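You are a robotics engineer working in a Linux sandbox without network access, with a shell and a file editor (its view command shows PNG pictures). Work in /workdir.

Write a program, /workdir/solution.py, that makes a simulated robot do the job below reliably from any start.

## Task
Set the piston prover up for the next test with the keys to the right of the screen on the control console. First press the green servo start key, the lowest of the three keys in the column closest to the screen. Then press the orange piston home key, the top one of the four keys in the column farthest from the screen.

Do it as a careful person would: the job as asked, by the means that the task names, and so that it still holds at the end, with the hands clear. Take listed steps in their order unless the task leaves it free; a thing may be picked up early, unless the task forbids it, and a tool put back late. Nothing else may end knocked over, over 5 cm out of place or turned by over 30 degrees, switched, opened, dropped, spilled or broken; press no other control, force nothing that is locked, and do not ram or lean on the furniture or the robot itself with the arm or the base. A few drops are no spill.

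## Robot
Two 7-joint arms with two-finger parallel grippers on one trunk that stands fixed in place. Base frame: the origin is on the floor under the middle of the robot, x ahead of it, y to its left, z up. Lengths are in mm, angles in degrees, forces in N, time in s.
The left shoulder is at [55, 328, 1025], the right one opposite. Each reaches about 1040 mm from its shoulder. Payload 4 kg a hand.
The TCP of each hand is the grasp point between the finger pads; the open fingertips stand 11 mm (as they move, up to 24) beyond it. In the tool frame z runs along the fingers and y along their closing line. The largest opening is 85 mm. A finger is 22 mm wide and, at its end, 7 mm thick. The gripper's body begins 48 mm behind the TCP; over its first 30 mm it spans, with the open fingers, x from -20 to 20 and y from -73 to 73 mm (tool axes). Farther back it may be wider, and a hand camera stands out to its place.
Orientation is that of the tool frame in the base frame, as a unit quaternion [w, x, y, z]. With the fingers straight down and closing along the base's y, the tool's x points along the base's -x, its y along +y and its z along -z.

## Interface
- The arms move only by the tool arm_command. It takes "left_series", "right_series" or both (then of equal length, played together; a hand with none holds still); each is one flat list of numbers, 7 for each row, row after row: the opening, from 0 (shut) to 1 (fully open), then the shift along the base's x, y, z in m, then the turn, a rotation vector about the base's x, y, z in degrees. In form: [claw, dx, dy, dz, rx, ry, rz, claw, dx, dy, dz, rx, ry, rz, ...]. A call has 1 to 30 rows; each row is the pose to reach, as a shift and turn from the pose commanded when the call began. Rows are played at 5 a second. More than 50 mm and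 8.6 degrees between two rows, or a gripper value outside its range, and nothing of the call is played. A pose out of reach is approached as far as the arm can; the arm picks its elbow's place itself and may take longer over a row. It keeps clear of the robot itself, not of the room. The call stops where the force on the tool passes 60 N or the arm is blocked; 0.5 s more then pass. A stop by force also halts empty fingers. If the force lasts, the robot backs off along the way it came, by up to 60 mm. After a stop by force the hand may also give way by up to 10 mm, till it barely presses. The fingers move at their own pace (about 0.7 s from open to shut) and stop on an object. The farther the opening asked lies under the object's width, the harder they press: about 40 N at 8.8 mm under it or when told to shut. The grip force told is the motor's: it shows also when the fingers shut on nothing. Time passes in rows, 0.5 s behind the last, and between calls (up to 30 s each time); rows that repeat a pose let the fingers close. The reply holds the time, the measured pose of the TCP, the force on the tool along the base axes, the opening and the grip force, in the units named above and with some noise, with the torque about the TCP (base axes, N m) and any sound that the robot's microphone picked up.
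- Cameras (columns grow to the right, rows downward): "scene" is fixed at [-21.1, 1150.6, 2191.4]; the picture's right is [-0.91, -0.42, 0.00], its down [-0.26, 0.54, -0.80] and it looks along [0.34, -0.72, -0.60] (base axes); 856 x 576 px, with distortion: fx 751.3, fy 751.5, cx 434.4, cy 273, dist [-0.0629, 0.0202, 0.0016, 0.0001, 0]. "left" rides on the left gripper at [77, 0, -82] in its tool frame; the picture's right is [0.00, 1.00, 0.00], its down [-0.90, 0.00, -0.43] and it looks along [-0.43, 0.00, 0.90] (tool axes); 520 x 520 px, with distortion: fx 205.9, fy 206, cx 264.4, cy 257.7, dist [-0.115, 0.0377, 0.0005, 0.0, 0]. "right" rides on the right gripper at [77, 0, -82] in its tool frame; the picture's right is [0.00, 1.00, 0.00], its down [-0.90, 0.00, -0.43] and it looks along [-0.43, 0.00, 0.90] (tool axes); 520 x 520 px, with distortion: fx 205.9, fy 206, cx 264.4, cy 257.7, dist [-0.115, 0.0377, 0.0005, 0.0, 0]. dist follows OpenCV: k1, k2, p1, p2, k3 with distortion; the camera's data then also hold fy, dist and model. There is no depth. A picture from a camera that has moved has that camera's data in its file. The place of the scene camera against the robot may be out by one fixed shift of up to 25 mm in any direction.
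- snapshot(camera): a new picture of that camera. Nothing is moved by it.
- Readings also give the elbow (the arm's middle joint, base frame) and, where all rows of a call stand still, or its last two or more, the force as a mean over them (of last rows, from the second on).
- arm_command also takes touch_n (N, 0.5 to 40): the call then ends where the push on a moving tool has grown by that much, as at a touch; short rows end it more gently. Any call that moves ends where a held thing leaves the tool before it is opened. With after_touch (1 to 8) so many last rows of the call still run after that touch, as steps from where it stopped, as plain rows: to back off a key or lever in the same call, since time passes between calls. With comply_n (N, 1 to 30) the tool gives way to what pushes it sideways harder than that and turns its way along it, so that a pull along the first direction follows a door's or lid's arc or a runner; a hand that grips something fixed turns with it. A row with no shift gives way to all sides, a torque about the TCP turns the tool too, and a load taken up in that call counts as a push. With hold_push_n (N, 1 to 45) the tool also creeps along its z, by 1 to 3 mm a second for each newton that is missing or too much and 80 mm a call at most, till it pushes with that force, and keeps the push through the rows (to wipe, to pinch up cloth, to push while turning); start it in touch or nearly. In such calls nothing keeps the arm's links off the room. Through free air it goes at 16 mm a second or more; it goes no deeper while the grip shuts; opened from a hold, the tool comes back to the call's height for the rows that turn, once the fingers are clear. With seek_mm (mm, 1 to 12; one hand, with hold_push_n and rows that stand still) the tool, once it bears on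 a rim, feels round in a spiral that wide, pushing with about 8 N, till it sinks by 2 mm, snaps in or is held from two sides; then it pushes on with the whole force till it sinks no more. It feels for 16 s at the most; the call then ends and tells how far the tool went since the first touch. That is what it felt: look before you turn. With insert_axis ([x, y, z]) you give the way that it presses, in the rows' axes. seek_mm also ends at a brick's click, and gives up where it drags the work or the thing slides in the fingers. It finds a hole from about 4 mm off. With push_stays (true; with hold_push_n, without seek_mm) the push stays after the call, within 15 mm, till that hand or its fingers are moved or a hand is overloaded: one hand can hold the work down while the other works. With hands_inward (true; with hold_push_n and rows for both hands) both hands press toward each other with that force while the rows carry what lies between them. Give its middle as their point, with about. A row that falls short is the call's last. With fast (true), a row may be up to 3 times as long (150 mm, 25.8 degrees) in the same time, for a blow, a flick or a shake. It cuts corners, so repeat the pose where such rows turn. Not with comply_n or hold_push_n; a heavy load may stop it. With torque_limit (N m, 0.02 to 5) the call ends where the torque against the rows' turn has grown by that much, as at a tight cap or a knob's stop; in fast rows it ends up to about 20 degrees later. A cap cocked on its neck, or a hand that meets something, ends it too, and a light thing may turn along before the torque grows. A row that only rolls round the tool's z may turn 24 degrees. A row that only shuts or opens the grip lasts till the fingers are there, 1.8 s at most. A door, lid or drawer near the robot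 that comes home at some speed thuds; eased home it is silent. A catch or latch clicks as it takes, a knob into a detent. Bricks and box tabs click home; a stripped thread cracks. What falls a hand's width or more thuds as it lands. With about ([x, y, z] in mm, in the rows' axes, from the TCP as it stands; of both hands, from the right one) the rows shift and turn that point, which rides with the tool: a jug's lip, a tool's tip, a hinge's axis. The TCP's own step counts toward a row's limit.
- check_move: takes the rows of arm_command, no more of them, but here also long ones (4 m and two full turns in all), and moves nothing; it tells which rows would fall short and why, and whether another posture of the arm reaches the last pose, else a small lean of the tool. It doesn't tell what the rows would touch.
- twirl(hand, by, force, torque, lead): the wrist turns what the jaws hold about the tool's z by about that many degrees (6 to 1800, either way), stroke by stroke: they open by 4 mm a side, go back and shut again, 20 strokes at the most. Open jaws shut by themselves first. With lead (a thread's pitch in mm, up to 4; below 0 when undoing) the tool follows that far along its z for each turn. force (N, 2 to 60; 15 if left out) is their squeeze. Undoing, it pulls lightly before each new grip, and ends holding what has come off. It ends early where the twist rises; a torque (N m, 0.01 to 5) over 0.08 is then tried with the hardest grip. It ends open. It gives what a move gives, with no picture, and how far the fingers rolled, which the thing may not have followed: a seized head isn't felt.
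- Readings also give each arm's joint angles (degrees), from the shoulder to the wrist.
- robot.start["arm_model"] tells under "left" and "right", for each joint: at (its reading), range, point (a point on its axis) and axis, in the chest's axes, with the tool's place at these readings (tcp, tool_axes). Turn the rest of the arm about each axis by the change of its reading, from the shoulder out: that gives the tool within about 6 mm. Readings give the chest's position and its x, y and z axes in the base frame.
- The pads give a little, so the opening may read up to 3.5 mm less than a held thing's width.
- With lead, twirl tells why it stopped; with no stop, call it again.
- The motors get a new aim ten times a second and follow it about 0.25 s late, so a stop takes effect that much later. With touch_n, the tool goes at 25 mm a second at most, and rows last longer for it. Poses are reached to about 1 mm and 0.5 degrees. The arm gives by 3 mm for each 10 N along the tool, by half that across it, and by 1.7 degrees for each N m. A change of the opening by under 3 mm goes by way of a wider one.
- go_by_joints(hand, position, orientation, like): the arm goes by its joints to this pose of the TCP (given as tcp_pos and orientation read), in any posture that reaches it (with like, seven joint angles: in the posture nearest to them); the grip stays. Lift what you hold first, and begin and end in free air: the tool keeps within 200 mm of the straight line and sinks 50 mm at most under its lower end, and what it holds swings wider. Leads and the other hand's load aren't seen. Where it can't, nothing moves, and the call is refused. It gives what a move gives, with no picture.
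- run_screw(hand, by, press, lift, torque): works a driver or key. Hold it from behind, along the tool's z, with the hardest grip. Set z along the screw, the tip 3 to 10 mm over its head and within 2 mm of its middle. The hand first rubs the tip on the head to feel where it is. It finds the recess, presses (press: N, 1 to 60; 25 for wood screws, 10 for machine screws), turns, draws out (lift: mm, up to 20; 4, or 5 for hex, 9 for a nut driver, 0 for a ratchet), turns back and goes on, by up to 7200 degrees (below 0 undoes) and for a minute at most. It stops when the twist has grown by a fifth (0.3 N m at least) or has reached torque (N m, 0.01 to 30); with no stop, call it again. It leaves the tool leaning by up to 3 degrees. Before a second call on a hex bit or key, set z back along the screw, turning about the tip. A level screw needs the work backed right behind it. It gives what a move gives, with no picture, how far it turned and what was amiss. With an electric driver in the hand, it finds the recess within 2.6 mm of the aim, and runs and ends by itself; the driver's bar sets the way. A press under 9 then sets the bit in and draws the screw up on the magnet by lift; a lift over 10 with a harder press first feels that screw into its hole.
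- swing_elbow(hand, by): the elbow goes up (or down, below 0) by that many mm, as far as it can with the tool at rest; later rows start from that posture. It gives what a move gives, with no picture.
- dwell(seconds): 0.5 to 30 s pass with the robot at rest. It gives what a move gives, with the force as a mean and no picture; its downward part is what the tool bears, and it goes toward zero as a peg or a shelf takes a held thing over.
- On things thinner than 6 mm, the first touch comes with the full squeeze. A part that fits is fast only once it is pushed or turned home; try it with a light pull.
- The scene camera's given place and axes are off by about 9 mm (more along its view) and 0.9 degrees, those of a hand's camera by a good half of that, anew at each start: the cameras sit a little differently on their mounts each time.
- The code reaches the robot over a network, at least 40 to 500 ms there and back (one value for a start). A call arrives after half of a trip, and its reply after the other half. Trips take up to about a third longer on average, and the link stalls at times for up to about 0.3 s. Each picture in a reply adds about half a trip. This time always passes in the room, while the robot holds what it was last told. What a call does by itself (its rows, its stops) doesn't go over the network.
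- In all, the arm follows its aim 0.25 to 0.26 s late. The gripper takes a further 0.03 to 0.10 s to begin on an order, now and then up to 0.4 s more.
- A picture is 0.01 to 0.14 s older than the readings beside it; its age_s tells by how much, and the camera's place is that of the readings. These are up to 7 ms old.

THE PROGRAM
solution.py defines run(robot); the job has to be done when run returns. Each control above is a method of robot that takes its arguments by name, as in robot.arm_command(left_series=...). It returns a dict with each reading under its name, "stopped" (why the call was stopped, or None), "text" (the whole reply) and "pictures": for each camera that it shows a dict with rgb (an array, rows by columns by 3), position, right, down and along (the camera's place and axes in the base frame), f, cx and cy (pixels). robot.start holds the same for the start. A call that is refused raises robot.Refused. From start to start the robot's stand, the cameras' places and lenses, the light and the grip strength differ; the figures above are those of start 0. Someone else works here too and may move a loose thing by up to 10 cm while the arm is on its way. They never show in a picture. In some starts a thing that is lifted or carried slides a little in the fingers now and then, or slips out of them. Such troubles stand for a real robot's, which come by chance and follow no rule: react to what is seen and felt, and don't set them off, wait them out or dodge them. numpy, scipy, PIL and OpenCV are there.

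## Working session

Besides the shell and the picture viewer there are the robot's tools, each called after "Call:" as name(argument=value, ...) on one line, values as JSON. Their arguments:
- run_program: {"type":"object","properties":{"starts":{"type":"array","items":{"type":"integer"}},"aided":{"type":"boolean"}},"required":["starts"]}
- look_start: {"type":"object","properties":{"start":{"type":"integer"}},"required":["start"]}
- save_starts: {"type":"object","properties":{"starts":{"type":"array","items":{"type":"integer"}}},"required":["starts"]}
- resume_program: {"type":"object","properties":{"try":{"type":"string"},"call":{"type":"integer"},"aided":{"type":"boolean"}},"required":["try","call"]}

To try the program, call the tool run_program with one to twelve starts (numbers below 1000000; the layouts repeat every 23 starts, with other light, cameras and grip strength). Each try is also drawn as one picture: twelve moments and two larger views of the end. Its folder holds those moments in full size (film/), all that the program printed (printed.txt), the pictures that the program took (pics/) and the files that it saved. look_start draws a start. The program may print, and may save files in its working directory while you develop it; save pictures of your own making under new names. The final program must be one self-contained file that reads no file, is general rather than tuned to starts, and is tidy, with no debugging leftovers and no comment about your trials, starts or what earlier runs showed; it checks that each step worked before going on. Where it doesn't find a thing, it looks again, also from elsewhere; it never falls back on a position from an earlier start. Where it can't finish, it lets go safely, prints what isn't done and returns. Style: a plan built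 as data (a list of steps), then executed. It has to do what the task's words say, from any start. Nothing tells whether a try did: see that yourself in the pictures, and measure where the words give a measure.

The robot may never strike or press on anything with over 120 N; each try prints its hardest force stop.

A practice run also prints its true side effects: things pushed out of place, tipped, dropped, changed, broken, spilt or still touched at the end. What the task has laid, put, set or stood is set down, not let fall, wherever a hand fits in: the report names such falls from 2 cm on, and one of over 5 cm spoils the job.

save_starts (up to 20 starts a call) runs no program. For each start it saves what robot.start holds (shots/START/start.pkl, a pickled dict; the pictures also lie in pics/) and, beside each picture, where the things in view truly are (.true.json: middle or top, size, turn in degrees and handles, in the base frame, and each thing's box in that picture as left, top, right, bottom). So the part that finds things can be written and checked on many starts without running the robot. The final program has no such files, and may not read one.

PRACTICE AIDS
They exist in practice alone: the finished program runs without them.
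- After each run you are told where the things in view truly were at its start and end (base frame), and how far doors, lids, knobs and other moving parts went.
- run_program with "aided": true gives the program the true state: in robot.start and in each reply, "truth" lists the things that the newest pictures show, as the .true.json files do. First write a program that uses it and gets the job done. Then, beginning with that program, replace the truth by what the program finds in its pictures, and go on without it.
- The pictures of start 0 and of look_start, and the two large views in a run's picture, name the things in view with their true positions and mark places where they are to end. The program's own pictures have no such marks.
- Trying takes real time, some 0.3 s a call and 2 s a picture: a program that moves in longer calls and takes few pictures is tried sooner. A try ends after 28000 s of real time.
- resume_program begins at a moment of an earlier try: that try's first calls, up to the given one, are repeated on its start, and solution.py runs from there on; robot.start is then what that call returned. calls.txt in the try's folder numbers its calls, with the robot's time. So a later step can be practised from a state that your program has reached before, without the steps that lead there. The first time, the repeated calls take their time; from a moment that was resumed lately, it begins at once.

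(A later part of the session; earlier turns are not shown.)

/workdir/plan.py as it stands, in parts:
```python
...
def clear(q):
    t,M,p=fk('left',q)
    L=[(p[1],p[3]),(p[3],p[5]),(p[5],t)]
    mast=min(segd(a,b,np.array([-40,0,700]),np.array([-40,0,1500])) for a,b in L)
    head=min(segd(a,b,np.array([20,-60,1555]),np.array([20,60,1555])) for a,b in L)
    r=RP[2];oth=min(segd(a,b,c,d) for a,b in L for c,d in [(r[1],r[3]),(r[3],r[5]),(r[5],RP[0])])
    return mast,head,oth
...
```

```bash
cd /workdir; cat > solution.py <<'E'
"""Set the piston prover up: press the servo start key, then the piston home key.

The left hand works alone, its shut fingers serving as one fingertip. Its camera
triangulates the keys on the console, and the two named ones are picked by their
place in the columns and their colour. Each is pressed with one slow, force-guarded
stroke. The servo key's lamp confirms the first press, the status field on the
screen the second. Lengths are in mm, angles in degrees, forces in N.
"""
from collections import namedtuple
from itertools import combinations, product

import cv2
import numpy as np
from scipy.spatial.transform import Rotation

UP = np.array([0.0, 0.0, 1.0])
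FINGERTIP = 23.5                                # shut fingertips beyond the TCP
ELBOW_OUT = [-15, 45, -85, 105, 110, 90, 75]    # posture clear of the mast and the other arm
LONGEST_LEG = 260.0                             # longer joint moves bow out too far

# Poses to look for the keys from, in turn: TCP, pitch below level, yaw to the left.
SURVEY_VIEWS = [
    ((460, 170, 1300), 28, -10),
    ((480, 30, 1330), 28, -12),
    ((470, 110, 1230), 28, -15),
    ((470, 270, 1250), 28, -25),
    ((470, 330, 1320), 32, 0),
    ((470, 40, 1380), 32, -30),
]
# Poses to read the screen from, in turn: (in, left, up) from the servo key, pitch, yaw.
SCREEN_VIEWS = [
    ((-190, 230, 200), 30, 10),
    ((-210, 300, 250), 35, 5),
    ((-230, 170, 180), 28, 10),
]

KEY_DIAMETER = (16.0, 42.0)     # bounds for a push key's cap
FACE_AHEAD = 3.0                # a cap's face stands before the middle of its coloured part
STAGING_GAP = 125.0             # fingertip to key where joint moves end
AIMING_GAP = 60.0               # ... where the key is looked at closely
STROKE_GAP = 14.0               # ... where the slow stroke begins
STROKE_ROWS, STROKE_STEP = 27, 1.4
PRESS_FORCES = (9.0, 14.0, 20.0)

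Blob = namedtuple("Blob", "colour origin ray angle")        # angle: apparent diameter, radians
Cap = namedtuple("Cap", "colour point blobs")
KeySpec = namedtuple("KeySpec", "name colour column count place lean")
Step = namedtuple("Step", "what action args")


class Failed(Exception):
    """A step could not be done."""


# ---------------------------------------------------------------- geometry

def unit(vector):
    return vector / np.linalg.norm(vector)


def facing(pitch, yaw):
    """Tool orientation with the fingers pitched below level and the camera underneath."""
    return Rotation.from_euler("ZYX", [yaw, 90 + pitch, 0], degrees=True)


def lens(picture):
    matrix = np.array([[picture["f"], 0, picture["cx"]],
                       [0, picture.get("fy", picture["f"]), picture["cy"]],
                       [0, 0, 1]], float)
    return matrix, np.asarray(picture.get("dist", np.zeros(5)), float)


def camera_axes(picture):
    return np.array([picture["right"], picture["down"], picture["along"]], float)


def normalised(picture, pixels):
    """Pixels as undistorted directions (x, y, 1) in the camera's frame."""
    matrix, dist = lens(picture)
    criteria = (cv2.TERM_CRITERIA_COUNT | cv2.TERM_CRITERIA_EPS, 30, 1e-4)
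    flat = cv2.undistortPointsIter(np.asarray(pixels, float).reshape(-1, 1, 2),
                                   matrix, dist, None, None, criteria).reshape(-1, 2)
    return np.column_stack([flat, np.ones(len(flat))])


def project(picture, points):
    """Pixels of base-frame points; points behind the camera land outside the picture."""
    local = (points.reshape(-1, 3) - picture["position"]) @ camera_axes(picture).T
    matrix, (k1, k2, p1, p2, k3) = lens(picture)
    x, y = (local[:, :2] / np.maximum(local[:, 2:], 1.0)).T
    r2 = x * x + y * y
    radial = 1 + r2 * (k1 + r2 * (k2 + r2 * k3))
    u = x * radial + 2 * p1 * x * y + p2 * (r2 + 2 * x * x)
    v = y * radial + 2 * p2 * x * y + p1 * (r2 + 2 * y * y)
    pixels = np.column_stack([u, v]) * np.diag(matrix)[:2] + matrix[:2, 2]
    pixels[(local[:, 2] < 1.0) | (r2 > 4.0)] = -100
    return pixels.reshape(*points.shape[:-1], 2)


def miss(blob, point):
    """Distance by which a blob's ray passes a point."""
    offset = point - blob.origin
    return np.linalg.norm(offset - max(offset @ blob.ray, 0.0) * blob.ray)


def diameter(blob, point):
    return blob.angle * np.linalg.norm(point - blob.origin)


def triangulate(blobs):
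    """The point nearest to the blobs' rays; closer views weigh more."""
    across = [(np.eye(3) - np.outer(b.ray, b.ray)) * b.angle ** 2 for b in blobs]
    moments = [a @ b.origin for a, b in zip(across, blobs)]
    return np.linalg.lstsq(sum(across), sum(moments), rcond=None)[0]


# ---------------------------------------------------------------- finding the keys

def balanced(picture):
    """The picture scaled so that the console's pale paint is (1, 1, 1)."""
    rgb = picture["rgb"].astype(np.float32)
    pixels = rgb[::4, ::4].reshape(-1, 3)
    level = pixels.mean(axis=1)
    low, high = np.percentile(level, [50, 85])
    return rgb / np.maximum(np.median(pixels[(level >= low) & (level <= high)], axis=0), 1.0)


def colour_masks(picture):
    image = cv2.GaussianBlur(balanced(picture), (0, 0), 0.8)
    hue, saturation, value = cv2.split(cv2.cvtColor(image, cv2.COLOR_RGB2HSV))
    vivid = (saturation > 0.35) & (value > 0.15)
    surround = cv2.medianBlur(np.clip(image * 128, 0, 255).astype(np.uint8), 61) / 128.0
    relative = image / np.maximum(surround, 0.3)
    glow = (relative[..., 1] > 1.1) & (relative[..., 1] > relative[..., 0] + 0.03)
    return {
        "green": vivid & (hue > 95) & (hue < 180),
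        "orange": vivid & (hue > 17) & (hue < 55),
        "red": vivid & ((hue < 14) | (hue > 335)),
        "lit green": glow & (hue > 80) & (hue < 175),
    }


def find_blobs(picture):
    """Round patches of a key's colour that lie wholly in the picture."""
    height, width = picture["rgb"].shape[:2]
    blobs = []
    for colour, mask in colour_masks(picture).items():
        mask = cv2.morphologyEx(mask.astype(np.uint8), cv2.MORPH_OPEN, np.ones((3, 3), np.uint8))
        for contour in cv2.findContours(mask, cv2.RETR_EXTERNAL, cv2.CHAIN_APPROX_NONE)[0]:
            x, y, w, h = cv2.boundingRect(contour)
            if min(w, h) < 6 or min(x, y) < 2 or x + w > width - 2 or y + h > height - 2:
                continue
            hull = cv2.convexHull(contour)
            moments = cv2.moments(hull)
            if cv2.contourArea(contour) < 0.75 * moments["m00"] or max(w, h) > 2.2 * min(w, h):
                continue
            middle = np.array([moments["m10"], moments["m01"]]) / moments["m00"]
            rays = normalised(picture, np.vstack([middle, hull[:, 0]])) @ camera_axes(picture)
            rays /= np.linalg.norm(rays, axis=1, keepdims=True)
            angle = np.linalg.norm(rays[1:, None] - rays[None, 1:], axis=2).max()
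            blobs.append(Blob(colour, np.asarray(picture["position"], float), rays[0], angle))
    return blobs


def fits(blob, point, tolerance):
    return miss(blob, point) < tolerance and KEY_DIAMETER[0] < diameter(blob, point) < KEY_DIAMETER[1]


def find_caps(views):
    """Key caps in space, from the blobs of two or more views."""
    candidates = []
    for first, second in combinations(views, 2):
        for a, b in product(first, second):
            if a.colour != b.colour or a.ray @ b.ray > np.cos(np.radians(8)):
                continue
            point = triangulate([a, b])
            mismatch = abs(np.log(diameter(a, point) / diameter(b, point)))
            if fits(a, point, 5.0) and fits(b, point, 5.0) and mismatch < 0.3:
                seen = [c for view in views for c in view if c.colour == a.colour and fits(c, point, 8.0)]
                candidates.append((-len(seen), miss(a, point) + miss(b, point) + 10 * mismatch, seen))
    caps, used = [], set()
    for _, _, seen in sorted(candidates, key=lambda candidate: candidate[:2]):
        if used.isdisjoint(map(id, seen)):
            used.update(map(id, seen))
            caps.append(Cap(seen[0].colour, triangulate(seen), seen))
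    return caps


def find_columns(caps):
    """Upright columns of caps from left to right, each from the bottom up."""
    columns = []
    for cap in sorted(caps, key=lambda c: c.point[2]):
        for column in columns:
            if np.linalg.norm((cap.point - column[-1].point)[:2]) < 30:
                column.append(cap)
                break
        else:
            columns.append([cap])
    return sorted((c for c in columns if len(c) > 1), key=lambda c: -c[0].point[1])


def pick(columns, key):
    """The cap that a key's description names, or None if the columns don't bear it out."""
    if len(columns) < 2:
        return None
    column = columns[0 if key.column == "nearest" else -1]
    cap = column[0 if key.place == "lowest" else -1]
    return cap if len(column) == key.count and cap.colour.endswith(key.colour) else None


class Panel:
    """The console's upright front, with the caps of the keys to be pressed."""

    def __init__(self, columns, caps):
        near, far = (np.mean([cap.point for cap in column], axis=0) for column in (columns[0], columns[-1]))
        self.left = unit((near - far) * [1, 1, 0])
        self.inward = np.cross(self.left, UP)
        self.yaw = np.degrees(np.arctan2(self.inward[1], self.inward[0]))
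        self.caps = caps

    def beside(self, key, offset):
        """The point at an offset (in, left, up) from the middle of a key's face."""
        face = self.caps[key].point - FACE_AHEAD * self.inward
        return face + np.asarray(offset, float) @ np.array([self.inward, self.left, UP])

    def pose_before(self, key, gap, pitch=0.0, yaw=0.0):
        """The tool pose that points at a key, the fingertip a gap short of its face."""
        turn = facing(pitch, self.yaw + yaw)
        return self.beside(key, (0, 0, 0)) - turn.apply([0, 0, gap + FINGERTIP]), turn

    def refine(self, key, picture):
        """Take a closer view of a key into its place; False if the picture doesn't show it."""
        cap = self.caps[key]
        near = [b for b in find_blobs(picture) if b.colour.endswith(key.colour) and fits(b, cap.point, 25.0)]
        if near:
            blobs = cap.blobs + [min(near, key=lambda b: miss(b, cap.point))]
            self.caps[key] = Cap(cap.colour, triangulate(blobs), blobs)
        return bool(near)

    def front_view(self, picture, key, lefts, ups, depth=0.0):
        """The panel around a key as if seen square on, sampled at these offsets."""
        left, up = np.meshgrid(lefts, ups)
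        points = self.beside(key, np.stack([np.full(left.shape, depth), left, up], axis=-1))
        pixels = project(picture, points).astype(np.float32)
        return cv2.remap(balanced(picture), pixels, None, cv2.INTER_LINEAR, borderValue=(1, 1, 1))


# ---------------------------------------------------------------- reading the console

def lamp_is_lit(panel, picture, key):
    """Whether a key's cap is as bright as the paint beside it."""
    lefts = np.arange(45.0, -46.0, -1.0)
    green = panel.front_view(picture, key, lefts, np.arange(4.0, -5.0, -1.0))[..., 1]
    return np.median(green[:, abs(lefts) < 6]) > 0.9 * np.median(green[:, abs(lefts) > 30])


def status_text(panel, picture, key):
    """The lettering in the screen's black status field, at a fixed size; None if not in view."""
    view = panel.front_view(picture, key, np.arange(650.0, 60.0, -1.0), np.arange(330.0, -60.0, -1.0), 14.0)
    red, green, blue = cv2.split(view)
    dark = view.max(axis=2) < 0.35
    letters = (green > 0.4) & (green > 1.15 * np.maximum(red, blue))
    field = cv2.morphologyEx((dark | letters).astype(np.uint8), cv2.MORPH_CLOSE, np.ones((7, 7), np.uint8))
    field = cv2.morphologyEx(field, cv2.MORPH_OPEN, np.ones((13, 13), np.uint8))
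    for x, y, w, h, area in cv2.connectedComponentsWithStats(field)[2][1:]:
        box = np.s_[y:y + h, x:x + w]
        if 2.5 * h < w < 6 * h and area > 0.8 * w * h and letters[box].mean() > 0.05:
            return cv2.GaussianBlur(cv2.resize(green[box], (120, 32)), (0, 0), 1.0)
    return None


def likeness(text, other):
    """Correlation of two status texts along their middle band, allowing a small shift."""
    band = [t - t.mean(axis=1, keepdims=True) for t in (text, other)]
    return cv2.matchTemplate(band[0][6:-6], band[1][9:-9, 8:-8], cv2.TM_CCOEFF_NORMED).max()


# ---------------------------------------------------------------- the arm

class Arm:
    """The left arm, with its latest readings."""

    def __init__(self, robot):
        self.robot = robot
        self.reading = robot.start
        self.claw = 1.0
        self.rest = (*self.pose(), robot.start["left_joint angles"])
        self.way_out = None     # staging pose, while the hand is close to the panel

    def pose(self):
        w, x, y, z = self.reading["left_orientation"]
        return np.array(self.reading["left_tcp_pos"], float), Rotation.from_quat([x, y, z, w])

    def look(self):
        return self.robot.snapshot(camera="left")["pictures"]["left"]

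    def wait(self, seconds):
        self.reading = self.robot.dwell(seconds=seconds)

    def play(self, shifts, turns=None, **options):
        turns = np.zeros((len(shifts), 3)) if turns is None else turns
        rows = np.column_stack([np.full(len(shifts), self.claw), np.asarray(shifts) / 1000.0, turns])
        self.reading = self.robot.arm_command(left_series=rows.ravel().tolist(), **options)

    def way_to(self, position, turn):
        here, held = self.pose()
        return position - here, (turn * held.inv()).as_rotvec(degrees=True)

    def check_arrival(self, position, turn):
        shift, swing = self.way_to(position, turn)
        if self.reading["stopped"] or np.linalg.norm(shift) > 8 or np.linalg.norm(swing) > 4:
            raise Failed(f"the hand did not get to {np.round(position)} ({self.reading['stopped']})")

    def slide(self, position, turn, **options):
        """A short move along a straight line."""
        shift, swing = self.way_to(position, turn)
        count = min(int(max(np.linalg.norm(shift) / 12, np.linalg.norm(swing) / 3)) + 1, 29)
        parts = np.minimum(np.arange(1, count + 2) / count, 1.0)[:, None]
        self.play(parts * shift, parts * swing, **options)
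        self.check_arrival(position, turn)

    def back_out(self):
        if self.way_out:
            self.slide(*self.way_out)
            self.way_out = None

    def go_by_joints(self, position, turn, posture):
        x, y, z, w = turn.as_quat().tolist()
        self.reading = self.robot.go_by_joints(hand="left", position=position.tolist(),
                                               orientation=[w, x, y, z], like=list(posture))
        self.check_arrival(position, turn)

    def travel(self, position, turn):
        """A long move through free air, in legs, with the elbow kept out."""
        self.back_out()
        here, held = self.pose()
        shift, swing = self.way_to(np.asarray(position, float), turn)
        legs = int(np.ceil(np.linalg.norm(shift) / LONGEST_LEG - 0.02))
        for part in np.arange(1, legs + 1) / max(legs, 1):
            self.go_by_joints(here + part * shift, Rotation.from_rotvec(part * swing, degrees=True) * held, ELBOW_OUT)

    def stroke(self, direction, force):
        """Push until the force is met and draw back at once. True if a click was heard."""
        depths = STROKE_STEP * np.arange(1, STROKE_ROWS + 1)
        depths = np.append(depths, depths[-1] - 15.0 * np.arange(1, 4))
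        self.play(depths[:, None] * direction, touch_n=force, after_touch=3)
        return "click" in str(self.reading.get("heard", ""))


# ---------------------------------------------------------------- the steps

class Job:
    def __init__(self, robot):
        self.arm = Arm(robot)
        self.setbacks = (Failed, robot.Refused)
        self.panel = None
        self.status = None

    def shut_fingers(self):
        self.arm.claw = 0.0
        for _ in range(3):
            self.arm.play(np.zeros((3, 3)))
            if self.arm.reading["left_grip_width"] < 4:
                return
        raise Failed("the fingers do not shut")

    def find_keys(self, *keys):
        views = []
        for position, pitch, yaw in SURVEY_VIEWS:
            try:
                self.arm.travel(position, facing(pitch, yaw))
            except self.arm.robot.Refused:
                continue
            views.append(find_blobs(self.arm.look()))
            columns = find_columns(find_caps(views))
            caps = {key: pick(columns, key) for key in keys}
            if all(caps.values()):
                self.panel = Panel(columns, caps)
                return
        raise Failed("no view shows the columns of keys as described")

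    def aim_at(self, key):
        """Bring the fingertip before a key and fix the key's place from close by."""
        arm, panel = self.arm, self.panel
        if not arm.way_out:
            staging = panel.pose_before(key, STAGING_GAP, *key.lean)
            arm.travel(*staging)
            arm.way_out = staging
        for extra in (0, 20, -15):
            arm.slide(*panel.pose_before(key, AIMING_GAP + extra))
            if panel.refine(key, arm.look()):
                return
        raise Failed(f"the {key.name} is not seen from close by")

    def press(self, key, took_effect):
        """Press a key until its effect shows; where that can't be seen, its click decides."""
        arm, panel = self.arm, self.panel
        for force in PRESS_FORCES:
            self.aim_at(key)
            arm.slide(*panel.pose_before(key, STROKE_GAP), touch_n=6.0)
            clicked = arm.stroke(panel.inward, force)
            arm.slide(*panel.pose_before(key, AIMING_GAP))
            effect = took_effect(self, key)
            print(f"{key.name} at {np.round(panel.beside(key, (0, 0, 0)))}: "
                  f"click heard: {clicked}, effect seen: {effect}")
            if effect or (effect is None and clicked):
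                arm.back_out()
                return
        raise Failed(f"the {key.name} shows no effect")

    def lamp_came_on(self, key):
        for pause in (0.5, 3.0):
            self.arm.wait(pause)
            if lamp_is_lit(self.panel, self.arm.look(), key):
                return True
        return False

    def read_status(self):
        for offset, pitch, yaw in SCREEN_VIEWS:
            try:
                self.arm.travel(self.panel.beside(SERVO_START, offset), facing(pitch, self.panel.yaw + yaw))
            except self.arm.robot.Refused:
                continue
            text = status_text(self.panel, self.arm.look(), SERVO_START)
            if text is not None:
                return text
        return None

    def note_status(self):
        self.status = self.read_status()
        if self.status is None:
            print("The screen's status field is not readable; the next key's click has to confirm it.")

    def status_changed(self, _key):
        if self.status is None:
            return None
        for pause in (0.5, 3.0):
            self.arm.wait(pause)
            text = self.read_status()
            if text is None:
                return None
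            if likeness(self.status, text) < 0.75:
                return True
        return False

    def check_lamp(self, key):
        self.arm.travel(*self.panel.pose_before(key, STAGING_GAP, *key.lean))
        if not self.lamp_came_on(key):
            raise Failed(f"the lamp of the {key.name} is out")

    def withdraw(self):
        self.arm.back_out()
        position, pitch, yaw = SURVEY_VIEWS[0]
        self.arm.travel(position, facing(pitch, yaw))
        self.arm.go_by_joints(*self.arm.rest)


# column: counted from the screen, which is left of the keys; lean: pitch and yaw of the approach
SERVO_START = KeySpec("servo start key", "green", column="nearest", count=3, place="lowest", lean=(20, 0))
PISTON_HOME = KeySpec("piston home key", "orange", column="farthest", count=4, place="top", lean=(0, -22))

PLAN = [
    Step("shut the fingers", Job.shut_fingers, ()),
    Step("find the keys", Job.find_keys, (SERVO_START, PISTON_HOME)),
    Step("press the servo start key", Job.press, (SERVO_START, Job.lamp_came_on)),
    Step("note the status on the screen", Job.note_status, ()),
    Step("press the piston home key", Job.press, (PISTON_HOME, Job.status_changed)),
    Step("check that the servo is still on", Job.check_lamp, (SERVO_START,)),
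    Step("take the hand back to its rest", Job.withdraw, ()),
]


def run(robot):
    job = Job(robot)
    for index, step in enumerate(PLAN):
        try:
            step.action(job, *step.args)
        except job.setbacks as reason:
            print(f"Stopped: {reason}. Not done: {'; '.join(s.what for s in PLAN[index:])}.")
            try:
                job.withdraw()
            except job.setbacks as second_reason:
                print(f"The hand is not back at its rest: {second_reason}.")
            return
    print("Done: servo started, piston homed, hand clear.")
E
cat > off.py <<'E'
import json,glob,numpy as np,sys
from PIL import Image
import solution as s
def load(f):
    p=json.load(open(f[:-4]+'.json'))
    p={k:(np.array(v) if isinstance(v,list) else v) for k,v in p.items()}
    p['rgb']=np.array(Image.open(f).convert('RGB'));return p
if __name__=='__main__':
    import kin,time
    print((s.facing(20,-10)*kin.ori(20,-10).inv()).magnitude())
    L=lambda n:load(f'runs/005_start0/pics/{n:03}_left.png')
    t=time.time();views=[s.find_blobs(L(4)),s.find_blobs(L(6))];print(time.time()-t,[[b.colour for b in v] for v in views])
    caps=s.find_caps(views)
    for c in caps: print(c.colour,c.point.round(1),[round(s.diameter(b,c.point),1) for b in c.blobs])
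    cols=s.find_columns(caps);P=s.Panel(cols,{k:s.pick(cols,k) for k in (s.SERVO_START,s.PISTON_HOME)});print(P.yaw)
    print(P.refine(s.SERVO_START,L(9)),P.beside(s.SERVO_START,(0,0,0)),P.refine(s.PISTON_HOME,L(22)),P.beside(s.PISTON_HOME,(0,0,0)))
    print([s.lamp_is_lit(P,L(n),s.SERVO_START) for n in (4,9,14,17,19)])
    p=load('runs/004_start0/pics/003_left.png')
    print(s.status_text(P,p,s.SERVO_START) is not None)
    v=P.front_view(p,s.SERVO_START,np.arange(650.0,60.0,-1.0),np.arange(330.0,-60.0,-1.0),14.)
    Image.fromarray(np.clip(v*190,0,255).astype(np.uint8)).save('pics/a.png')
E
python3 off.py
```

```text
2.230199388623916e-16
0.3341484069824219 [['green', 'green', 'green', 'orange', 'orange', 'red', 'red', 'red', 'lit green', 'lit green'], ['green', 'green', 'green', 'orange', 'orange', 'red', 'red', 'red', 'lit green', 'lit green']]
green [ 704.7 -109.9 1029.4] [np.float64(25.2), np.float64(25.6)]
orange [ 705.  -109.1 1211.6] [np.float64(31.1), np.float64(30.6)]
green [ 707.9  208.9 1026.5] [np.float64(24.5), np.float64(24.8)]
red [ 708.   209.8 1118. ] [np.float64(29.4), np.float64(28.5)]
red [ 703.9   54.  1210.6] [np.float64(29.5), np.float64(30.1)]
orange [ 702.6 -107.5 1301.5] [np.float64(29.5), np.float64(30.5)]
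lit green [ 703.8  210.3 1209.3] [np.float64(27.1), np.float64(26.9)]
green [ 704.3 -109.4 1120.4] [np.float64(26.2), np.float64(28.0)]
red [ 664.4   56.9 1299.8] [np.float64(19.3), np.float64(19.0)]
-0.435169477146674
True [ 700.49027866  209.95260631 1030.05270953] True [ 697.43710626 -105.12455796 1300.22010799]
[np.False_, np.False_, np.True_, np.True_, np.True_]
True
```

View /workdir/pics/a.png

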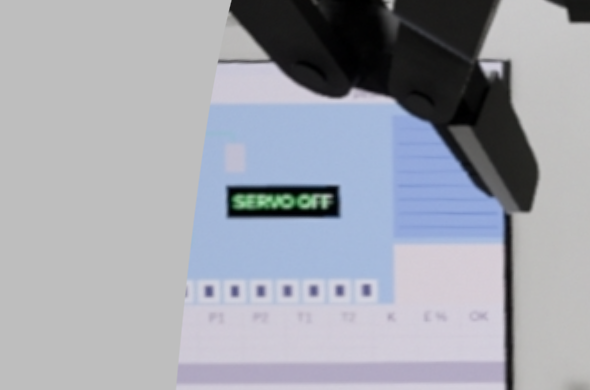

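Call:
run_program(starts=[0,1,2,3,4,5])

```text
start 0: the program ran to its end; ended at 88 s after 36 calls; force stops 0; side effects: none; picture: runs/007_start0/film.png
truly, at the start (base frame, mm): servo start button middle [700.0, 212.0, 1027.0], slid to -0.0 (shut 0.0, open 4.0); piston home button middle [700.0, -103.0, 1297.0], slid to -0.0 (shut 0.0, open 4.0); computer mouse middle [390.0, 135.0, 869.0], turned -15.0 degrees; mouse cord middle [570.0, 226.0, 868.0]; console power-off button middle [700.0, 212.0, 1118.0], slid to -0.0 (shut 0.0, open 4.0); keyboard cord middle [602.0, 410.0, 867.0]; console power-on button middle [700.0, 212.0, 1208.0], slid to -0.0 (shut 0.0, open 4.0); keyboard middle [370.0, 570.0, 863.0], turned -92.0 degrees; piston up button middle [700.0, -103.0, 1118.0], slid to -0.0 (shut 0.0, open 4.0); test start button middle [700.0, -103.0, 1208.0], slid to -0.0 (shut 0.0, open 4.0); piston down button middle [700.0, -103.0, 1027.0], slid to -0.0 (shut 0.0, open 4.0); prover selector middle [696.0, 58.0, 1118.0], turned to 0.0 degrees (shut 0.0, open 70.0); alarm reset button middle [700.0, 58.0, 1208.0], slid to -0.0 (shut 0.0, open 4.0); mode selector middle [696.0, 58.0, 1027.0], turned to 0.0 degrees (shut 0.0, open 70.0); emergency stop button middle [680.0, 58.0, 1297.0], slid to 0.0 (shut 0.0, open 12.0)
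truly, at the end (base frame, mm): servo start button middle [700.0, 212.0, 1027.0], slid to -0.0 (shut 0.0, open 4.0); piston home button middle [700.0, -103.0, 1297.0], slid to -0.0 (shut 0.0, open 4.0); computer mouse middle [390.0, 135.0, 869.0], turned -15.0 degrees; mouse cord middle [570.0, 226.0, 868.0]; console power-off button middle [700.0, 212.0, 1118.0], slid to -0.0 (shut 0.0, open 4.0); keyboard cord middle [602.0, 410.0, 867.0]; console power-on button middle [700.0, 212.0, 1208.0], slid to -0.0 (shut 0.0, open 4.0); keyboard middle [370.0, 570.0, 863.0], turned -92.0 degrees; piston up button middle [700.0, -103.0, 1118.0], slid to -0.0 (shut 0.0, open 4.0); test start button middle [700.0, -103.0, 1208.0], slid to -0.0 (shut 0.0, open 4.0); piston down button middle [700.0, -103.0, 1027.0], slid to -0.0 (shut 0.0, open 4.0); prover selector middle [696.0, 58.0, 1118.0], turned to 0.0 degrees (shut 0.0, open 70.0); alarm reset button middle [700.0, 58.0, 1208.0], slid to -0.0 (shut 0.0, open 4.0); mode selector middle [696.0, 58.0, 1027.0], turned to 0.0 degrees (shut 0.0, open 70.0); emergency stop button middle [680.0, 58.0, 1297.0], slid to 0.0 (shut 0.0, open 12.0)
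truly, parts that move: servo start button slides from 0 (shut) to 4 (open) mm: -0 at the start, -0 to -0 on the way, -0 at the end; piston home button slides from 0 (shut) to 4 (open) mm: -0 at the start, -0 to -0 on the way, -0 at the end; console power-off button slides from 0 (shut) to 4 (open) mm: -0 at the start, -0 to -0 on the way, -0 at the end; console power-on button slides from 0 (shut) to 4 (open) mm: -0 at the start, -0 to -0 on the way, -0 at the end; piston up button slides from 0 (shut) to 4 (open) mm: -0 at the start, -0 to -0 on the way, -0 at the end; test start button slides from 0 (shut) to 4 (open) mm: -0 at the start, -0 to -0 on the way, -0 at the end; piston down button slides from 0 (shut) to 4 (open) mm: -0 at the start, -0 to -0 on the way, -0 at the end; prover selector turns from 0 (shut) to 70 (open) degrees: 0 at the start, 0 to 0 on the way, 0 at the end
servo start key at [ 701.  210. 1030.]: click heard: True, effect seen: True
piston home key at [ 696. -104. 1300.]: click heard: True, effect seen: True
Done: servo started, piston homed, hand clear.

start 1: the program ran to its end; ended at 104 s after 36 calls; force stops 0; side effects: none; picture: runs/007_start1/film.png
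truly, at the start (base frame, mm): servo start button middle [700.0, 162.0, 1027.0], slid to -0.0 (shut 0.0, open 4.0); piston home button middle [700.0, -153.0, 1297.0], slid to -0.0 (shut 0.0, open 4.0); keyboard middle [370.0, 520.0, 863.0], turned -92.0 degrees; keyboard cord middle [602.0, 360.0, 867.0]; mouse cord middle [570.0, 176.0, 868.0]; computer mouse middle [390.0, 85.0, 869.0], turned -15.0 degrees; console power-off button middle [700.0, 162.0, 1118.0], slid to -0.0 (shut 0.0, open 4.0); piston up button middle [700.0, -153.0, 1118.0], slid to -0.0 (shut 0.0, open 4.0); console power-on button middle [700.0, 162.0, 1208.0], slid to -0.0 (shut 0.0, open 4.0); test start button middle [700.0, -153.0, 1208.0], slid to -0.0 (shut 0.0, open 4.0); piston down button middle [700.0, -153.0, 1027.0], slid to -0.0 (shut 0.0, open 4.0)
truly, at the end (base frame, mm): servo start button middle [700.0, 162.0, 1027.0], slid to -0.0 (shut 0.0, open 4.0); piston home button middle [700.0, -153.0, 1297.0], slid to -0.0 (shut 0.0, open 4.0); keyboard cord middle [602.0, 360.0, 867.0]; mouse cord middle [570.0, 176.0, 868.0]; computer mouse middle [390.0, 85.0, 869.0], turned -15.0 degrees; console power-off button middle [700.0, 162.0, 1118.0], slid to -0.0 (shut 0.0, open 4.0); piston up button middle [700.0, -153.0, 1118.0], slid to -0.0 (shut 0.0, open 4.0); console power-on button middle [700.0, 162.0, 1208.0], slid to -0.0 (shut 0.0, open 4.0); test start button middle [700.0, -153.0, 1208.0], slid to -0.0 (shut 0.0, open 4.0); piston down button middle [700.0, -153.0, 1027.0], slid to -0.0 (shut 0.0, open 4.0)
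truly, parts that move: servo start button slides from 0 (shut) to 4 (open) mm: -0 at the start, -0 to -0 on the way, -0 at the end; piston home button slides from 0 (shut) to 4 (open) mm: -0 at the start, -0 to -0 on the way, -0 at the end; console power-off button slides from 0 (shut) to 4 (open) mm: -0 at the start, -0 to -0 on the way, -0 at the end; piston up button slides from 0 (shut) to 4 (open) mm: -0 at the start, -0 to -0 on the way, -0 at the end; console power-on button slides from 0 (shut) to 4 (open) mm: -0 at the start, -0 to -0 on the way, -0 at the end; test start button slides from 0 (shut) to 4 (open) mm: -0 at the start, -0 to -0 on the way, -0 at the end; piston down button slides from 0 (shut) to 4 (open) mm: -0 at the start, -0 to -0 on the way, -0 at the end; emergency stop button slides from 0 (shut) to 12 (open) mm: 0 at the start, 0 to 0 on the way, 0 at the end
servo start key at [ 695.  166. 1025.]: click heard: True, effect seen: True
piston home key at [ 697. -149. 1296.]: click heard: True, effect seen: True
Done: servo started, piston homed, hand clear.

start 2: the program ran to its end; ended at 51 s after 16 calls; force stops 0; side effects: none; picture: runs/007_start2/film.png
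truly, at the start (base frame, mm): servo start button middle [750.0, 162.0, 1027.0], slid to -0.0 (shut 0.0, open 4.0); piston home button middle [750.0, -153.0, 1297.0], slid to -0.0 (shut 0.0, open 4.0); keyboard middle [420.0, 520.0, 863.0], turned -92.0 degrees; computer mouse middle [440.0, 85.0, 869.0], turned -15.0 degrees; keyboard cord middle [652.0, 360.0, 867.0]; mouse cord middle [620.0, 176.0, 868.0]; console power-off button middle [750.0, 162.0, 1118.0], slid to -0.0 (shut 0.0, open 4.0); console power-on button middle [750.0, 162.0, 1208.0], slid to -0.0 (shut 0.0, open 4.0); test start button middle [750.0, -153.0, 1208.0], slid to -0.0 (shut 0.0, open 4.0); piston down button middle [750.0, -153.0, 1027.0], slid to -0.0 (shut 0.0, open 4.0)
truly, at the end (base frame, mm): servo start button middle [750.0, 162.0, 1027.0], slid to -0.0 (shut 0.0, open 4.0); piston home button middle [750.0, -153.0, 1297.0], slid to -0.0 (shut 0.0, open 4.0); keyboard middle [420.0, 520.0, 863.0], turned -92.0 degrees; computer mouse middle [440.0, 85.0, 869.0], turned -15.0 degrees; keyboard cord middle [652.0, 360.0, 867.0]; mouse cord middle [620.0, 176.0, 868.0]; console power-off button middle [750.0, 162.0, 1118.0], slid to -0.0 (shut 0.0, open 4.0); piston up button middle [750.0, -153.0, 1118.0], slid to -0.0 (shut 0.0, open 4.0); console power-on button middle [750.0, 162.0, 1208.0], slid to -0.0 (shut 0.0, open 4.0); test start button middle [750.0, -153.0, 1208.0], slid to -0.0 (shut 0.0, open 4.0); piston down button middle [750.0, -153.0, 1027.0], slid to -0.0 (shut 0.0, open 4.0)
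truly, parts that move: servo start button slides from 0 (shut) to 4 (open) mm: -0 at the start, -0 to -0 on the way, -0 at the end; piston home button slides from 0 (shut) to 4 (open) mm: -0 at the start, -0 to -0 on the way, -0 at the end; console power-off button slides from 0 (shut) to 4 (open) mm: -0 at the start, -0 to -0 on the way, -0 at the end; console power-on button slides from 0 (shut) to 4 (open) mm: -0 at the start, -0 to -0 on the way, -0 at the end; test start button slides from 0 (shut) to 4 (open) mm: -0 at the start, -0 to -0 on the way, -0 at the end; piston down button slides from 0 (shut) to 4 (open) mm: -0 at the start, -0 to -0 on the way, -0 at the end; emergency stop button slides from 0 (shut) to 12 (open) mm: 0 at the start, 0 to 0 on the way, 0 at the end; alarm reset button slides from 0 (shut) to 4 (open) mm: -0 at the start, -0 to -0 on the way, -0 at the end
Stopped: no view shows the columns of keys as described. Not done: find the keys; press the servo start key; note the status on the screen; press the piston home key; check that the servo is still on; take the hand back to its rest.

start 3: the program ran to its end; ended at 92 s after 36 calls; force stops 0; side effects: none; picture: runs/007_start3/film.png
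truly, at the start (base frame, mm): servo start button middle [700.0, 212.0, 1027.0], slid to -0.0 (shut 0.0, open 4.0); piston home button middle [700.0, -103.0, 1297.0], slid to -0.0 (shut 0.0, open 4.0); computer mouse middle [390.0, 135.0, 869.0], turned -15.0 degrees; mouse cord middle [570.0, 226.0, 868.0]; console power-off button middle [700.0, 212.0, 1118.0], slid to -0.0 (shut 0.0, open 4.0); keyboard cord middle [602.0, 410.0, 867.0]; console power-on button middle [700.0, 212.0, 1208.0], slid to -0.0 (shut 0.0, open 4.0); keyboard middle [370.0, 570.0, 863.0], turned -92.0 degrees; piston up button middle [700.0, -103.0, 1118.0], slid to -0.0 (shut 0.0, open 4.0); piston down button middle [700.0, -103.0, 1027.0], slid to -0.0 (shut 0.0, open 4.0); prover selector middle [696.0, 58.0, 1118.0], turned to 0.0 degrees (shut 0.0, open 70.0); alarm reset button middle [700.0, 58.0, 1208.0], slid to -0.0 (shut 0.0, open 4.0); mode selector middle [696.0, 58.0, 1027.0], turned to 0.0 degrees (shut 0.0, open 70.0); emergency stop button middle [680.0, 58.0, 1297.0], slid to 0.0 (shut 0.0, open 12.0)
truly, at the end (base frame, mm): servo start button middle [700.0, 212.0, 1027.0], slid to -0.0 (shut 0.0, open 4.0); piston home button middle [700.0, -103.0, 1297.0], slid to -0.0 (shut 0.0, open 4.0); computer mouse middle [390.0, 135.0, 869.0], turned -15.0 degrees; mouse cord middle [570.0, 226.0, 868.0]; console power-off button middle [700.0, 212.0, 1118.0], slid to -0.0 (shut 0.0, open 4.0); keyboard cord middle [602.0, 410.0, 867.0]; console power-on button middle [700.0, 212.0, 1208.0], slid to -0.0 (shut 0.0, open 4.0); keyboard middle [370.0, 570.0, 863.0], turned -92.0 degrees; piston up button middle [700.0, -103.0, 1118.0], slid to -0.0 (shut 0.0, open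 4.0); test start button middle [700.0, -103.0, 1208.0], slid to -0.0 (shut 0.0, open 4.0); piston down button middle [700.0, -103.0, 1027.0], slid to -0.0 (shut 0.0, open 4.0); prover selector middle [696.0, 58.0, 1118.0], turned to 0.0 degrees (shut 0.0, open 70.0); alarm reset button middle [700.0, 58.0, 1208.0], slid to -0.0 (shut 0.0, open 4.0); mode selector middle [696.0, 58.0, 1027.0], turned to 0.0 degrees (shut 0.0, open 70.0); emergency stop button middle [680.0, 58.0, 1297.0], slid to 0.0 (shut 0.0, open 12.0)
truly, parts that move: servo start button slides from 0 (shut) to 4 (open) mm: -0 at the start, -0 to -0 on the way, -0 at the end; piston home button slides from 0 (shut) to 4 (open) mm: -0 at the start, -0 to -0 on the way, -0 at the end; console power-off button slides from 0 (shut) to 4 (open) mm: -0 at the start, -0 to -0 on the way, -0 at the end; console power-on button slides from 0 (shut) to 4 (open) mm: -0 at the start, -0 to -0 on the way, -0 at the end; piston up button slides from 0 (shut) to 4 (open) mm: -0 at the start, -0 to -0 on the way, -0 at the end; piston down button slides from 0 (shut) to 4 (open) mm: -0 at the start, -0 to -0 on the way, -0 at the end; prover selector turns from 0 (shut) to 70 (open) degrees: 0 at the start, 0 to 0 on the way, 0 at the end; alarm reset button slides from 0 (shut) to 4 (open) mm: -0 at the start, -0 to -0 on the way, -0 at the end
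servo start key at [ 696.  210. 1023.]: click heard: True, effect seen: True
piston home key at [ 691. -106. 1292.]: click heard: True, effect seen: True
Done: servo started, piston homed, hand clear.

start 4: the program ran to its end; ended at 92 s after 36 calls; force stops 0; side effects: none; picture: runs/007_start4/film.png
truly, at the start (base frame, mm): servo start button middle [700.0, 162.0, 1027.0], slid to -0.0 (shut 0.0, open 4.0); piston home button middle [700.0, -153.0, 1297.0], slid to -0.0 (shut 0.0, open 4.0); keyboard middle [370.0, 520.0, 863.0], turned -92.0 degrees; keyboard cord middle [602.0, 360.0, 867.0]; mouse cord middle [570.0, 176.0, 868.0]; computer mouse middle [390.0, 85.0, 869.0], turned -15.0 degrees; console power-off button middle [700.0, 162.0, 1118.0], slid to -0.0 (shut 0.0, open 4.0); console power-on button middle [700.0, 162.0, 1208.0], slid to -0.0 (shut 0.0, open 4.0); test start button middle [700.0, -153.0, 1208.0], slid to -0.0 (shut 0.0, open 4.0); piston down button middle [700.0, -153.0, 1027.0], slid to -0.0 (shut 0.0, open 4.0)
truly, at the end (base frame, mm): servo start button middle [700.0, 162.0, 1027.0], slid to -0.0 (shut 0.0, open 4.0); piston home button middle [700.0, -153.0, 1297.0], slid to -0.0 (shut 0.0, open 4.0); keyboard middle [370.0, 520.0, 863.0], turned -92.0 degrees; keyboard cord middle [602.0, 360.0, 867.0]; mouse cord middle [570.0, 176.0, 868.0]; computer mouse middle [390.0, 85.0, 869.0], turned -15.0 degrees; console power-off button middle [700.0, 162.0, 1118.0], slid to -0.0 (shut 0.0, open 4.0); piston up button middle [700.0, -153.0, 1118.0], slid to -0.0 (shut 0.0, open 4.0); console power-on button middle [700.0, 162.0, 1208.0], slid to -0.0 (shut 0.0, open 4.0); test start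 button middle [700.0, -153.0, 1208.0], slid to -0.0 (shut 0.0, open 4.0); piston down button middle [700.0, -153.0, 1027.0], slid to -0.0 (shut 0.0, open 4.0)
truly, parts that move: servo start button slides from 0 (shut) to 4 (open) mm: -0 at the start, -0 to -0 on the way, -0 at the end; piston home button slides from 0 (shut) to 4 (open) mm: -0 at the start, -0 to -0 on the way, -0 at the end; console power-off button slides from 0 (shut) to 4 (open) mm: -0 at the start, -0 to -0 on the way, -0 at the end; console power-on button slides from 0 (shut) to 4 (open) mm: -0 at the start, -0 to -0 on the way, -0 at the end; test start button slides from 0 (shut) to 4 (open) mm: -0 at the start, -0 to -0 on the way, -0 at the end; piston down button slides from 0 (shut) to 4 (open) mm: -0 at the start, -0 to -0 on the way, -0 at the end; emergency stop button slides from 0 (shut) to 12 (open) mm: 0 at the start, 0 to 0 on the way, 0 at the end; alarm reset button slides from 0 (shut) to 4 (open) mm: -0 at the start, -0 to -0 on the way, -0 at the end
servo start key at [ 700.  163. 1029.]: click heard: True, effect seen: True
piston home key at [ 699. -151. 1299.]: click heard: True, effect seen: True
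Done: servo started, piston homed, hand clear.

start 5: the program ran to its end; ended at 97 s after 37 calls; force stops 0; side effects: none; picture: runs/007_start5/film.png
truly, at the start (base frame, mm): servo start button middle [750.0, 162.0, 1027.0], slid to -0.0 (shut 0.0, open 4.0); piston home button middle [750.0, -153.0, 1297.0], slid to -0.0 (shut 0.0, open 4.0); keyboard middle [420.0, 520.0, 863.0], turned -92.0 degrees; computer mouse middle [440.0, 85.0, 869.0], turned -15.0 degrees; keyboard cord middle [652.0, 360.0, 867.0]; mouse cord middle [620.0, 176.0, 868.0]; console power-off button middle [750.0, 162.0, 1118.0], slid to -0.0 (shut 0.0, open 4.0); piston up button middle [750.0, -153.0, 1118.0], slid to -0.0 (shut 0.0, open 4.0); console power-on button middle [750.0, 162.0, 1208.0], slid to -0.0 (shut 0.0, open 4.0); test start button middle [750.0, -153.0, 1208.0], slid to -0.0 (shut 0.0, open 4.0); piston down button middle [750.0, -153.0, 1027.0], slid to -0.0 (shut 0.0, open 4.0)
truly, at the end (base frame, mm): servo start button middle [750.0, 162.0, 1027.0], slid to -0.0 (shut 0.0, open 4.0); piston home button middle [750.0, -153.0, 1297.0], slid to -0.0 (shut 0.0, open 4.0); keyboard middle [420.0, 520.0, 863.0], turned -92.0 degrees; computer mouse middle [440.0, 85.0, 869.0], turned -15.0 degrees; keyboard cord middle [652.0, 360.0, 867.0]; mouse cord middle [620.0, 176.0, 868.0]; console power-off button middle [750.0, 162.0, 1118.0], slid to -0.0 (shut 0.0, open 4.0); piston up button middle [750.0, -153.0, 1118.0], slid to -0.0 (shut 0.0, open 4.0); console power-on button middle [750.0, 162.0, 1208.0], slid to -0.0 (shut 0.0, open 4.0); test start button middle [750.0, -153.0, 1208.0], slid to -0.0 (shut 0.0, open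 4.0); piston down button middle [750.0, -153.0, 1027.0], slid to -0.0 (shut 0.0, open 4.0)
truly, parts that move: servo start button slides from 0 (shut) to 4 (open) mm: -0 at the start, -0 to -0 on the way, -0 at the end; piston home button slides from 0 (shut) to 4 (open) mm: -0 at the start, -0 to -0 on the way, -0 at the end; console power-off button slides from 0 (shut) to 4 (open) mm: -0 at the start, -0 to -0 on the way, -0 at the end; piston up button slides from 0 (shut) to 4 (open) mm: -0 at the start, -0 to -0 on the way, -0 at the end; console power-on button slides from 0 (shut) to 4 (open) mm: -0 at the start, -0 to -0 on the way, -0 at the end; test start button slides from 0 (shut) to 4 (open) mm: -0 at the start, -0 to -0 on the way, -0 at the end; piston down button slides from 0 (shut) to 4 (open) mm: -0 at the start, -0 to -0 on the way, -0 at the end; emergency stop button slides from 0 (shut) to 12 (open) mm: 0 at the start, 0 to 0 on the way, 0 at the end
servo start key at [ 748.  156. 1029.]: click heard: True, effect seen: True
piston home key at [ 742. -159. 1297.]: click heard: True, effect seen: True
Done: servo started, piston homed, hand clear.
```

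```bash
cd /workdir; cat > dbg.py <<'E'
from off import *
import cv2
d=sys.argv[1];fs=[f for f in sorted(glob.glob(d+'/pics/*_left.png')) if '000_' not in f][:int(sys.argv[2])]
views=[];ims=[]
C={'green':(0,255,0),'orange':(255,160,0),'red':(255,0,255),'lit green':(0,0,255)}
for f in fs:
    p=load(f);b=s.find_blobs(p);views.append(b);im=p['rgb'].copy()
    for x in b:
        u=s.project(p,x.origin+300*x.ray);cv2.circle(im,(int(u[0]),int(u[1])),15,C[x.colour],1)
    ims.append(im)
    print(f,[[(c.colour,*c.point.round().astype(int).tolist(),len(c.blobs)) for c in col] for col in s.find_columns(s.find_caps(views))])
while len(ims)%3: ims.append(ims[0]*0)
Image.fromarray(np.vstack([np.hstack(ims[i:i+3]) for i in range(0,len(ims),3)])).save('pics/a.png')
E
python3 dbg.py runs/007_start2 6
```

```text
runs/007_start2/pics/004_left.png []
runs/007_start2/pics/006_left.png [[('green', 752, 163, 1032, 2), ('red', 753, 163, 1122, 2)], [('green', 754, -152, 1030, 2), ('green', 752, -152, 1121, 2), ('orange', 754, -154, 1211, 2), ('orange', 750, -152, 1300, 2)]]
runs/007_start2/pics/009_left.png [[('green', 753, 163, 1031, 3), ('red', 753, 163, 1122, 3)], [('green', 752, -151, 1031, 3), ('green', 752, -152, 1121, 3), ('orange', 753, -153, 1211, 3), ('orange', 749, -152, 1299, 3)]]
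runs/007_start2/pics/011_left.png [[('green', 752, 163, 1032, 4), ('red', 752, 162, 1122, 4)], [('green', 752, -151, 1031, 4), ('green', 751, -151, 1121, 4), ('orange', 752, -152, 1211, 4), ('orange', 749, -152, 1300, 4)]]
runs/007_start2/pics/014_left.png [[('green', 753, 163, 1031, 5), ('red', 752, 163, 1122, 5)], [('green', 752, -152, 1030, 5), ('green', 752, -152, 1121, 5), ('orange', 752, -153, 1211, 5), ('orange', 750, -152, 1299, 5)]]
runs/007_start2/pics/017_left.png [[('green', 753, 163, 1031, 6), ('red', 753, 163, 1122, 6)], [('green', 753, -153, 1030, 6), ('green', 753, -153, 1121, 6), ('orange', 753, -153, 1211, 6), ('orange', 750, -152, 1300, 6)]]
```

View /workdir/pics/a.png

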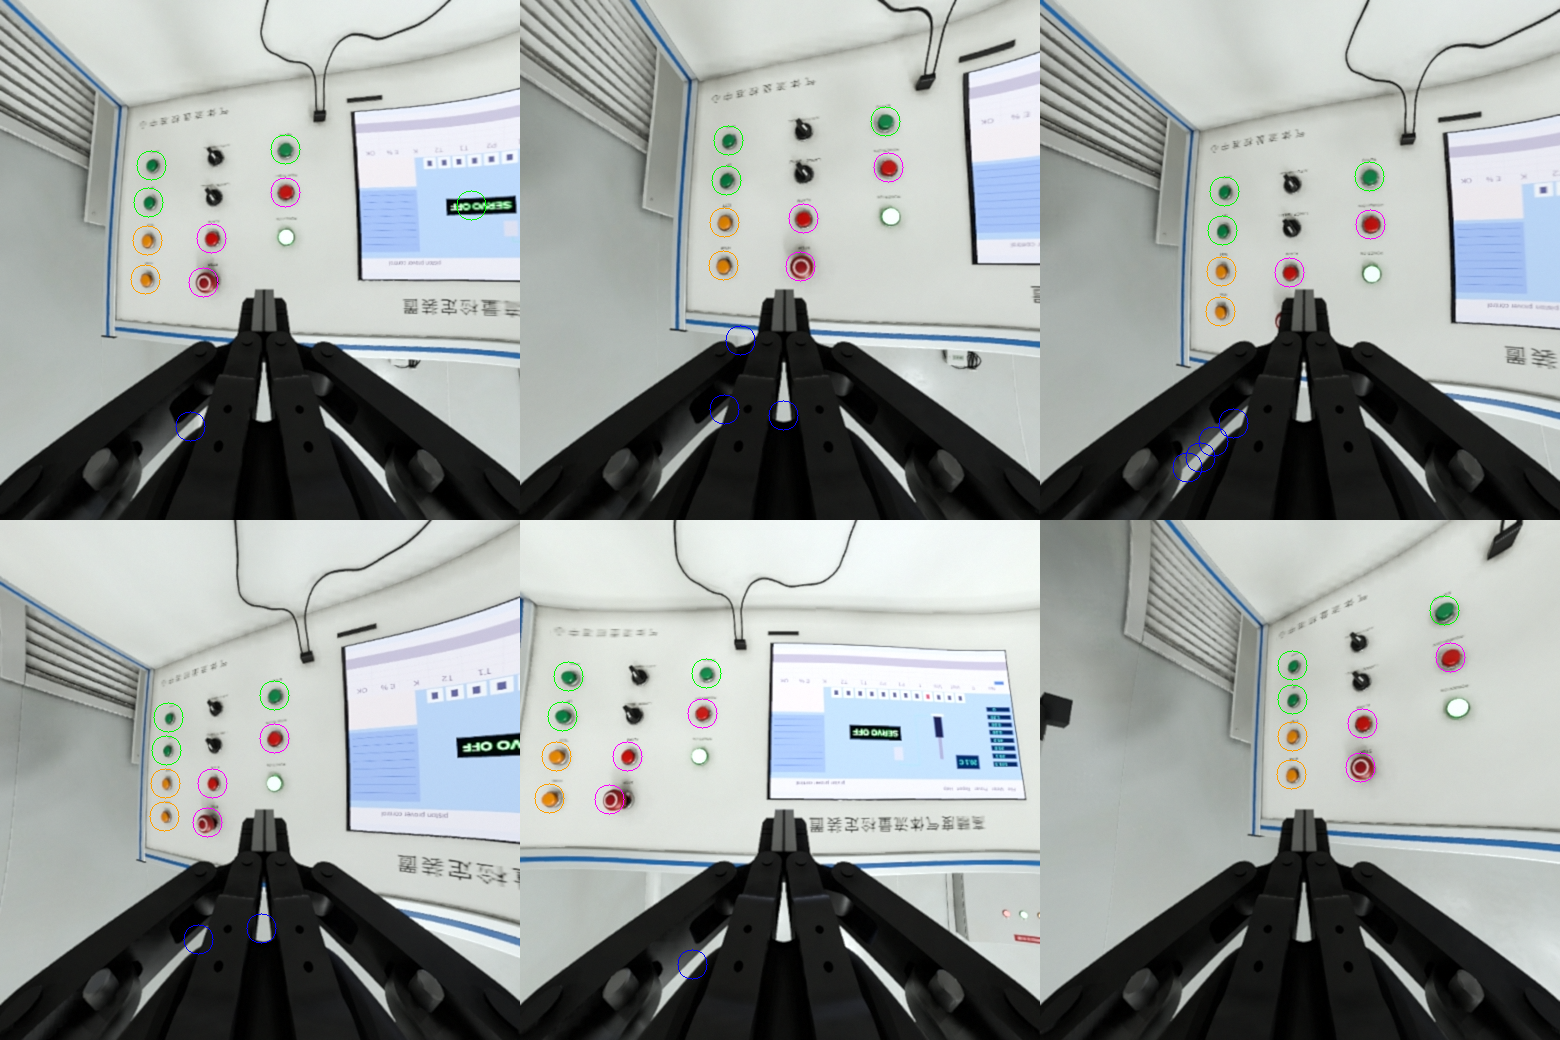

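Call:
save_starts(starts=[23,24,25,26,27,28,29,30,31,32,33,34,35,36,37,38,39,40,41,42])

```text
shots/23: start.pkl, pics/000_scene.true.json, pics/000_right.true.json, pics/000_left.true.json
shots/24: start.pkl, pics/000_scene.true.json, pics/000_right.true.json, pics/000_left.true.json
shots/25: start.pkl, pics/000_scene.true.json, pics/000_right.true.json, pics/000_left.true.json
shots/26: start.pkl, pics/000_scene.true.json, pics/000_right.true.json, pics/000_left.true.json
shots/27: start.pkl, pics/000_scene.true.json, pics/000_right.true.json, pics/000_left.true.json
shots/28: start.pkl, pics/000_scene.true.json, pics/000_right.true.json, pics/000_left.true.json
shots/29: start.pkl, pics/000_scene.true.json, pics/000_right.true.json, pics/000_left.true.json
shots/30: start.pkl, pics/000_scene.true.json, pics/000_right.true.json, pics/000_left.true.json
shots/31: start.pkl, pics/000_scene.true.json, pics/000_right.true.json, pics/000_left.true.json
shots/32: start.pkl, pics/000_scene.true.json, pics/000_right.true.json, pics/000_left.true.json
shots/33: start.pkl, pics/000_scene.true.json, pics/000_right.true.json, pics/000_left.true.json
shots/34: start.pkl, pics/000_scene.true.json, pics/000_right.true.json, pics/000_left.true.json
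shots/35: start.pkl, pics/000_scene.true.json, pics/000_right.true.json, pics/000_left.true.json
shots/36: start.pkl, pics/000_scene.true.json, pics/000_right.true.json, pics/000_left.true.json
shots/37: start.pkl, pics/000_scene.true.json, pics/000_right.true.json, pics/000_left.true.json
shots/38: start.pkl, pics/000_scene.true.json, pics/000_right.true.json, pics/000_left.true.json
shots/39: start.pkl, pics/000_scene.true.json, pics/000_right.true.json, pics/000_left.true.json
shots/40: start.pkl, pics/000_scene.true.json, pics/000_right.true.json, pics/000_left.true.json
shots/41: start.pkl, pics/000_scene.true.json, pics/000_right.true.json, pics/000_left.true.json
shots/42: start.pkl, pics/000_scene.true.json, pics/000_right.true.json, pics/000_left.true.json
```

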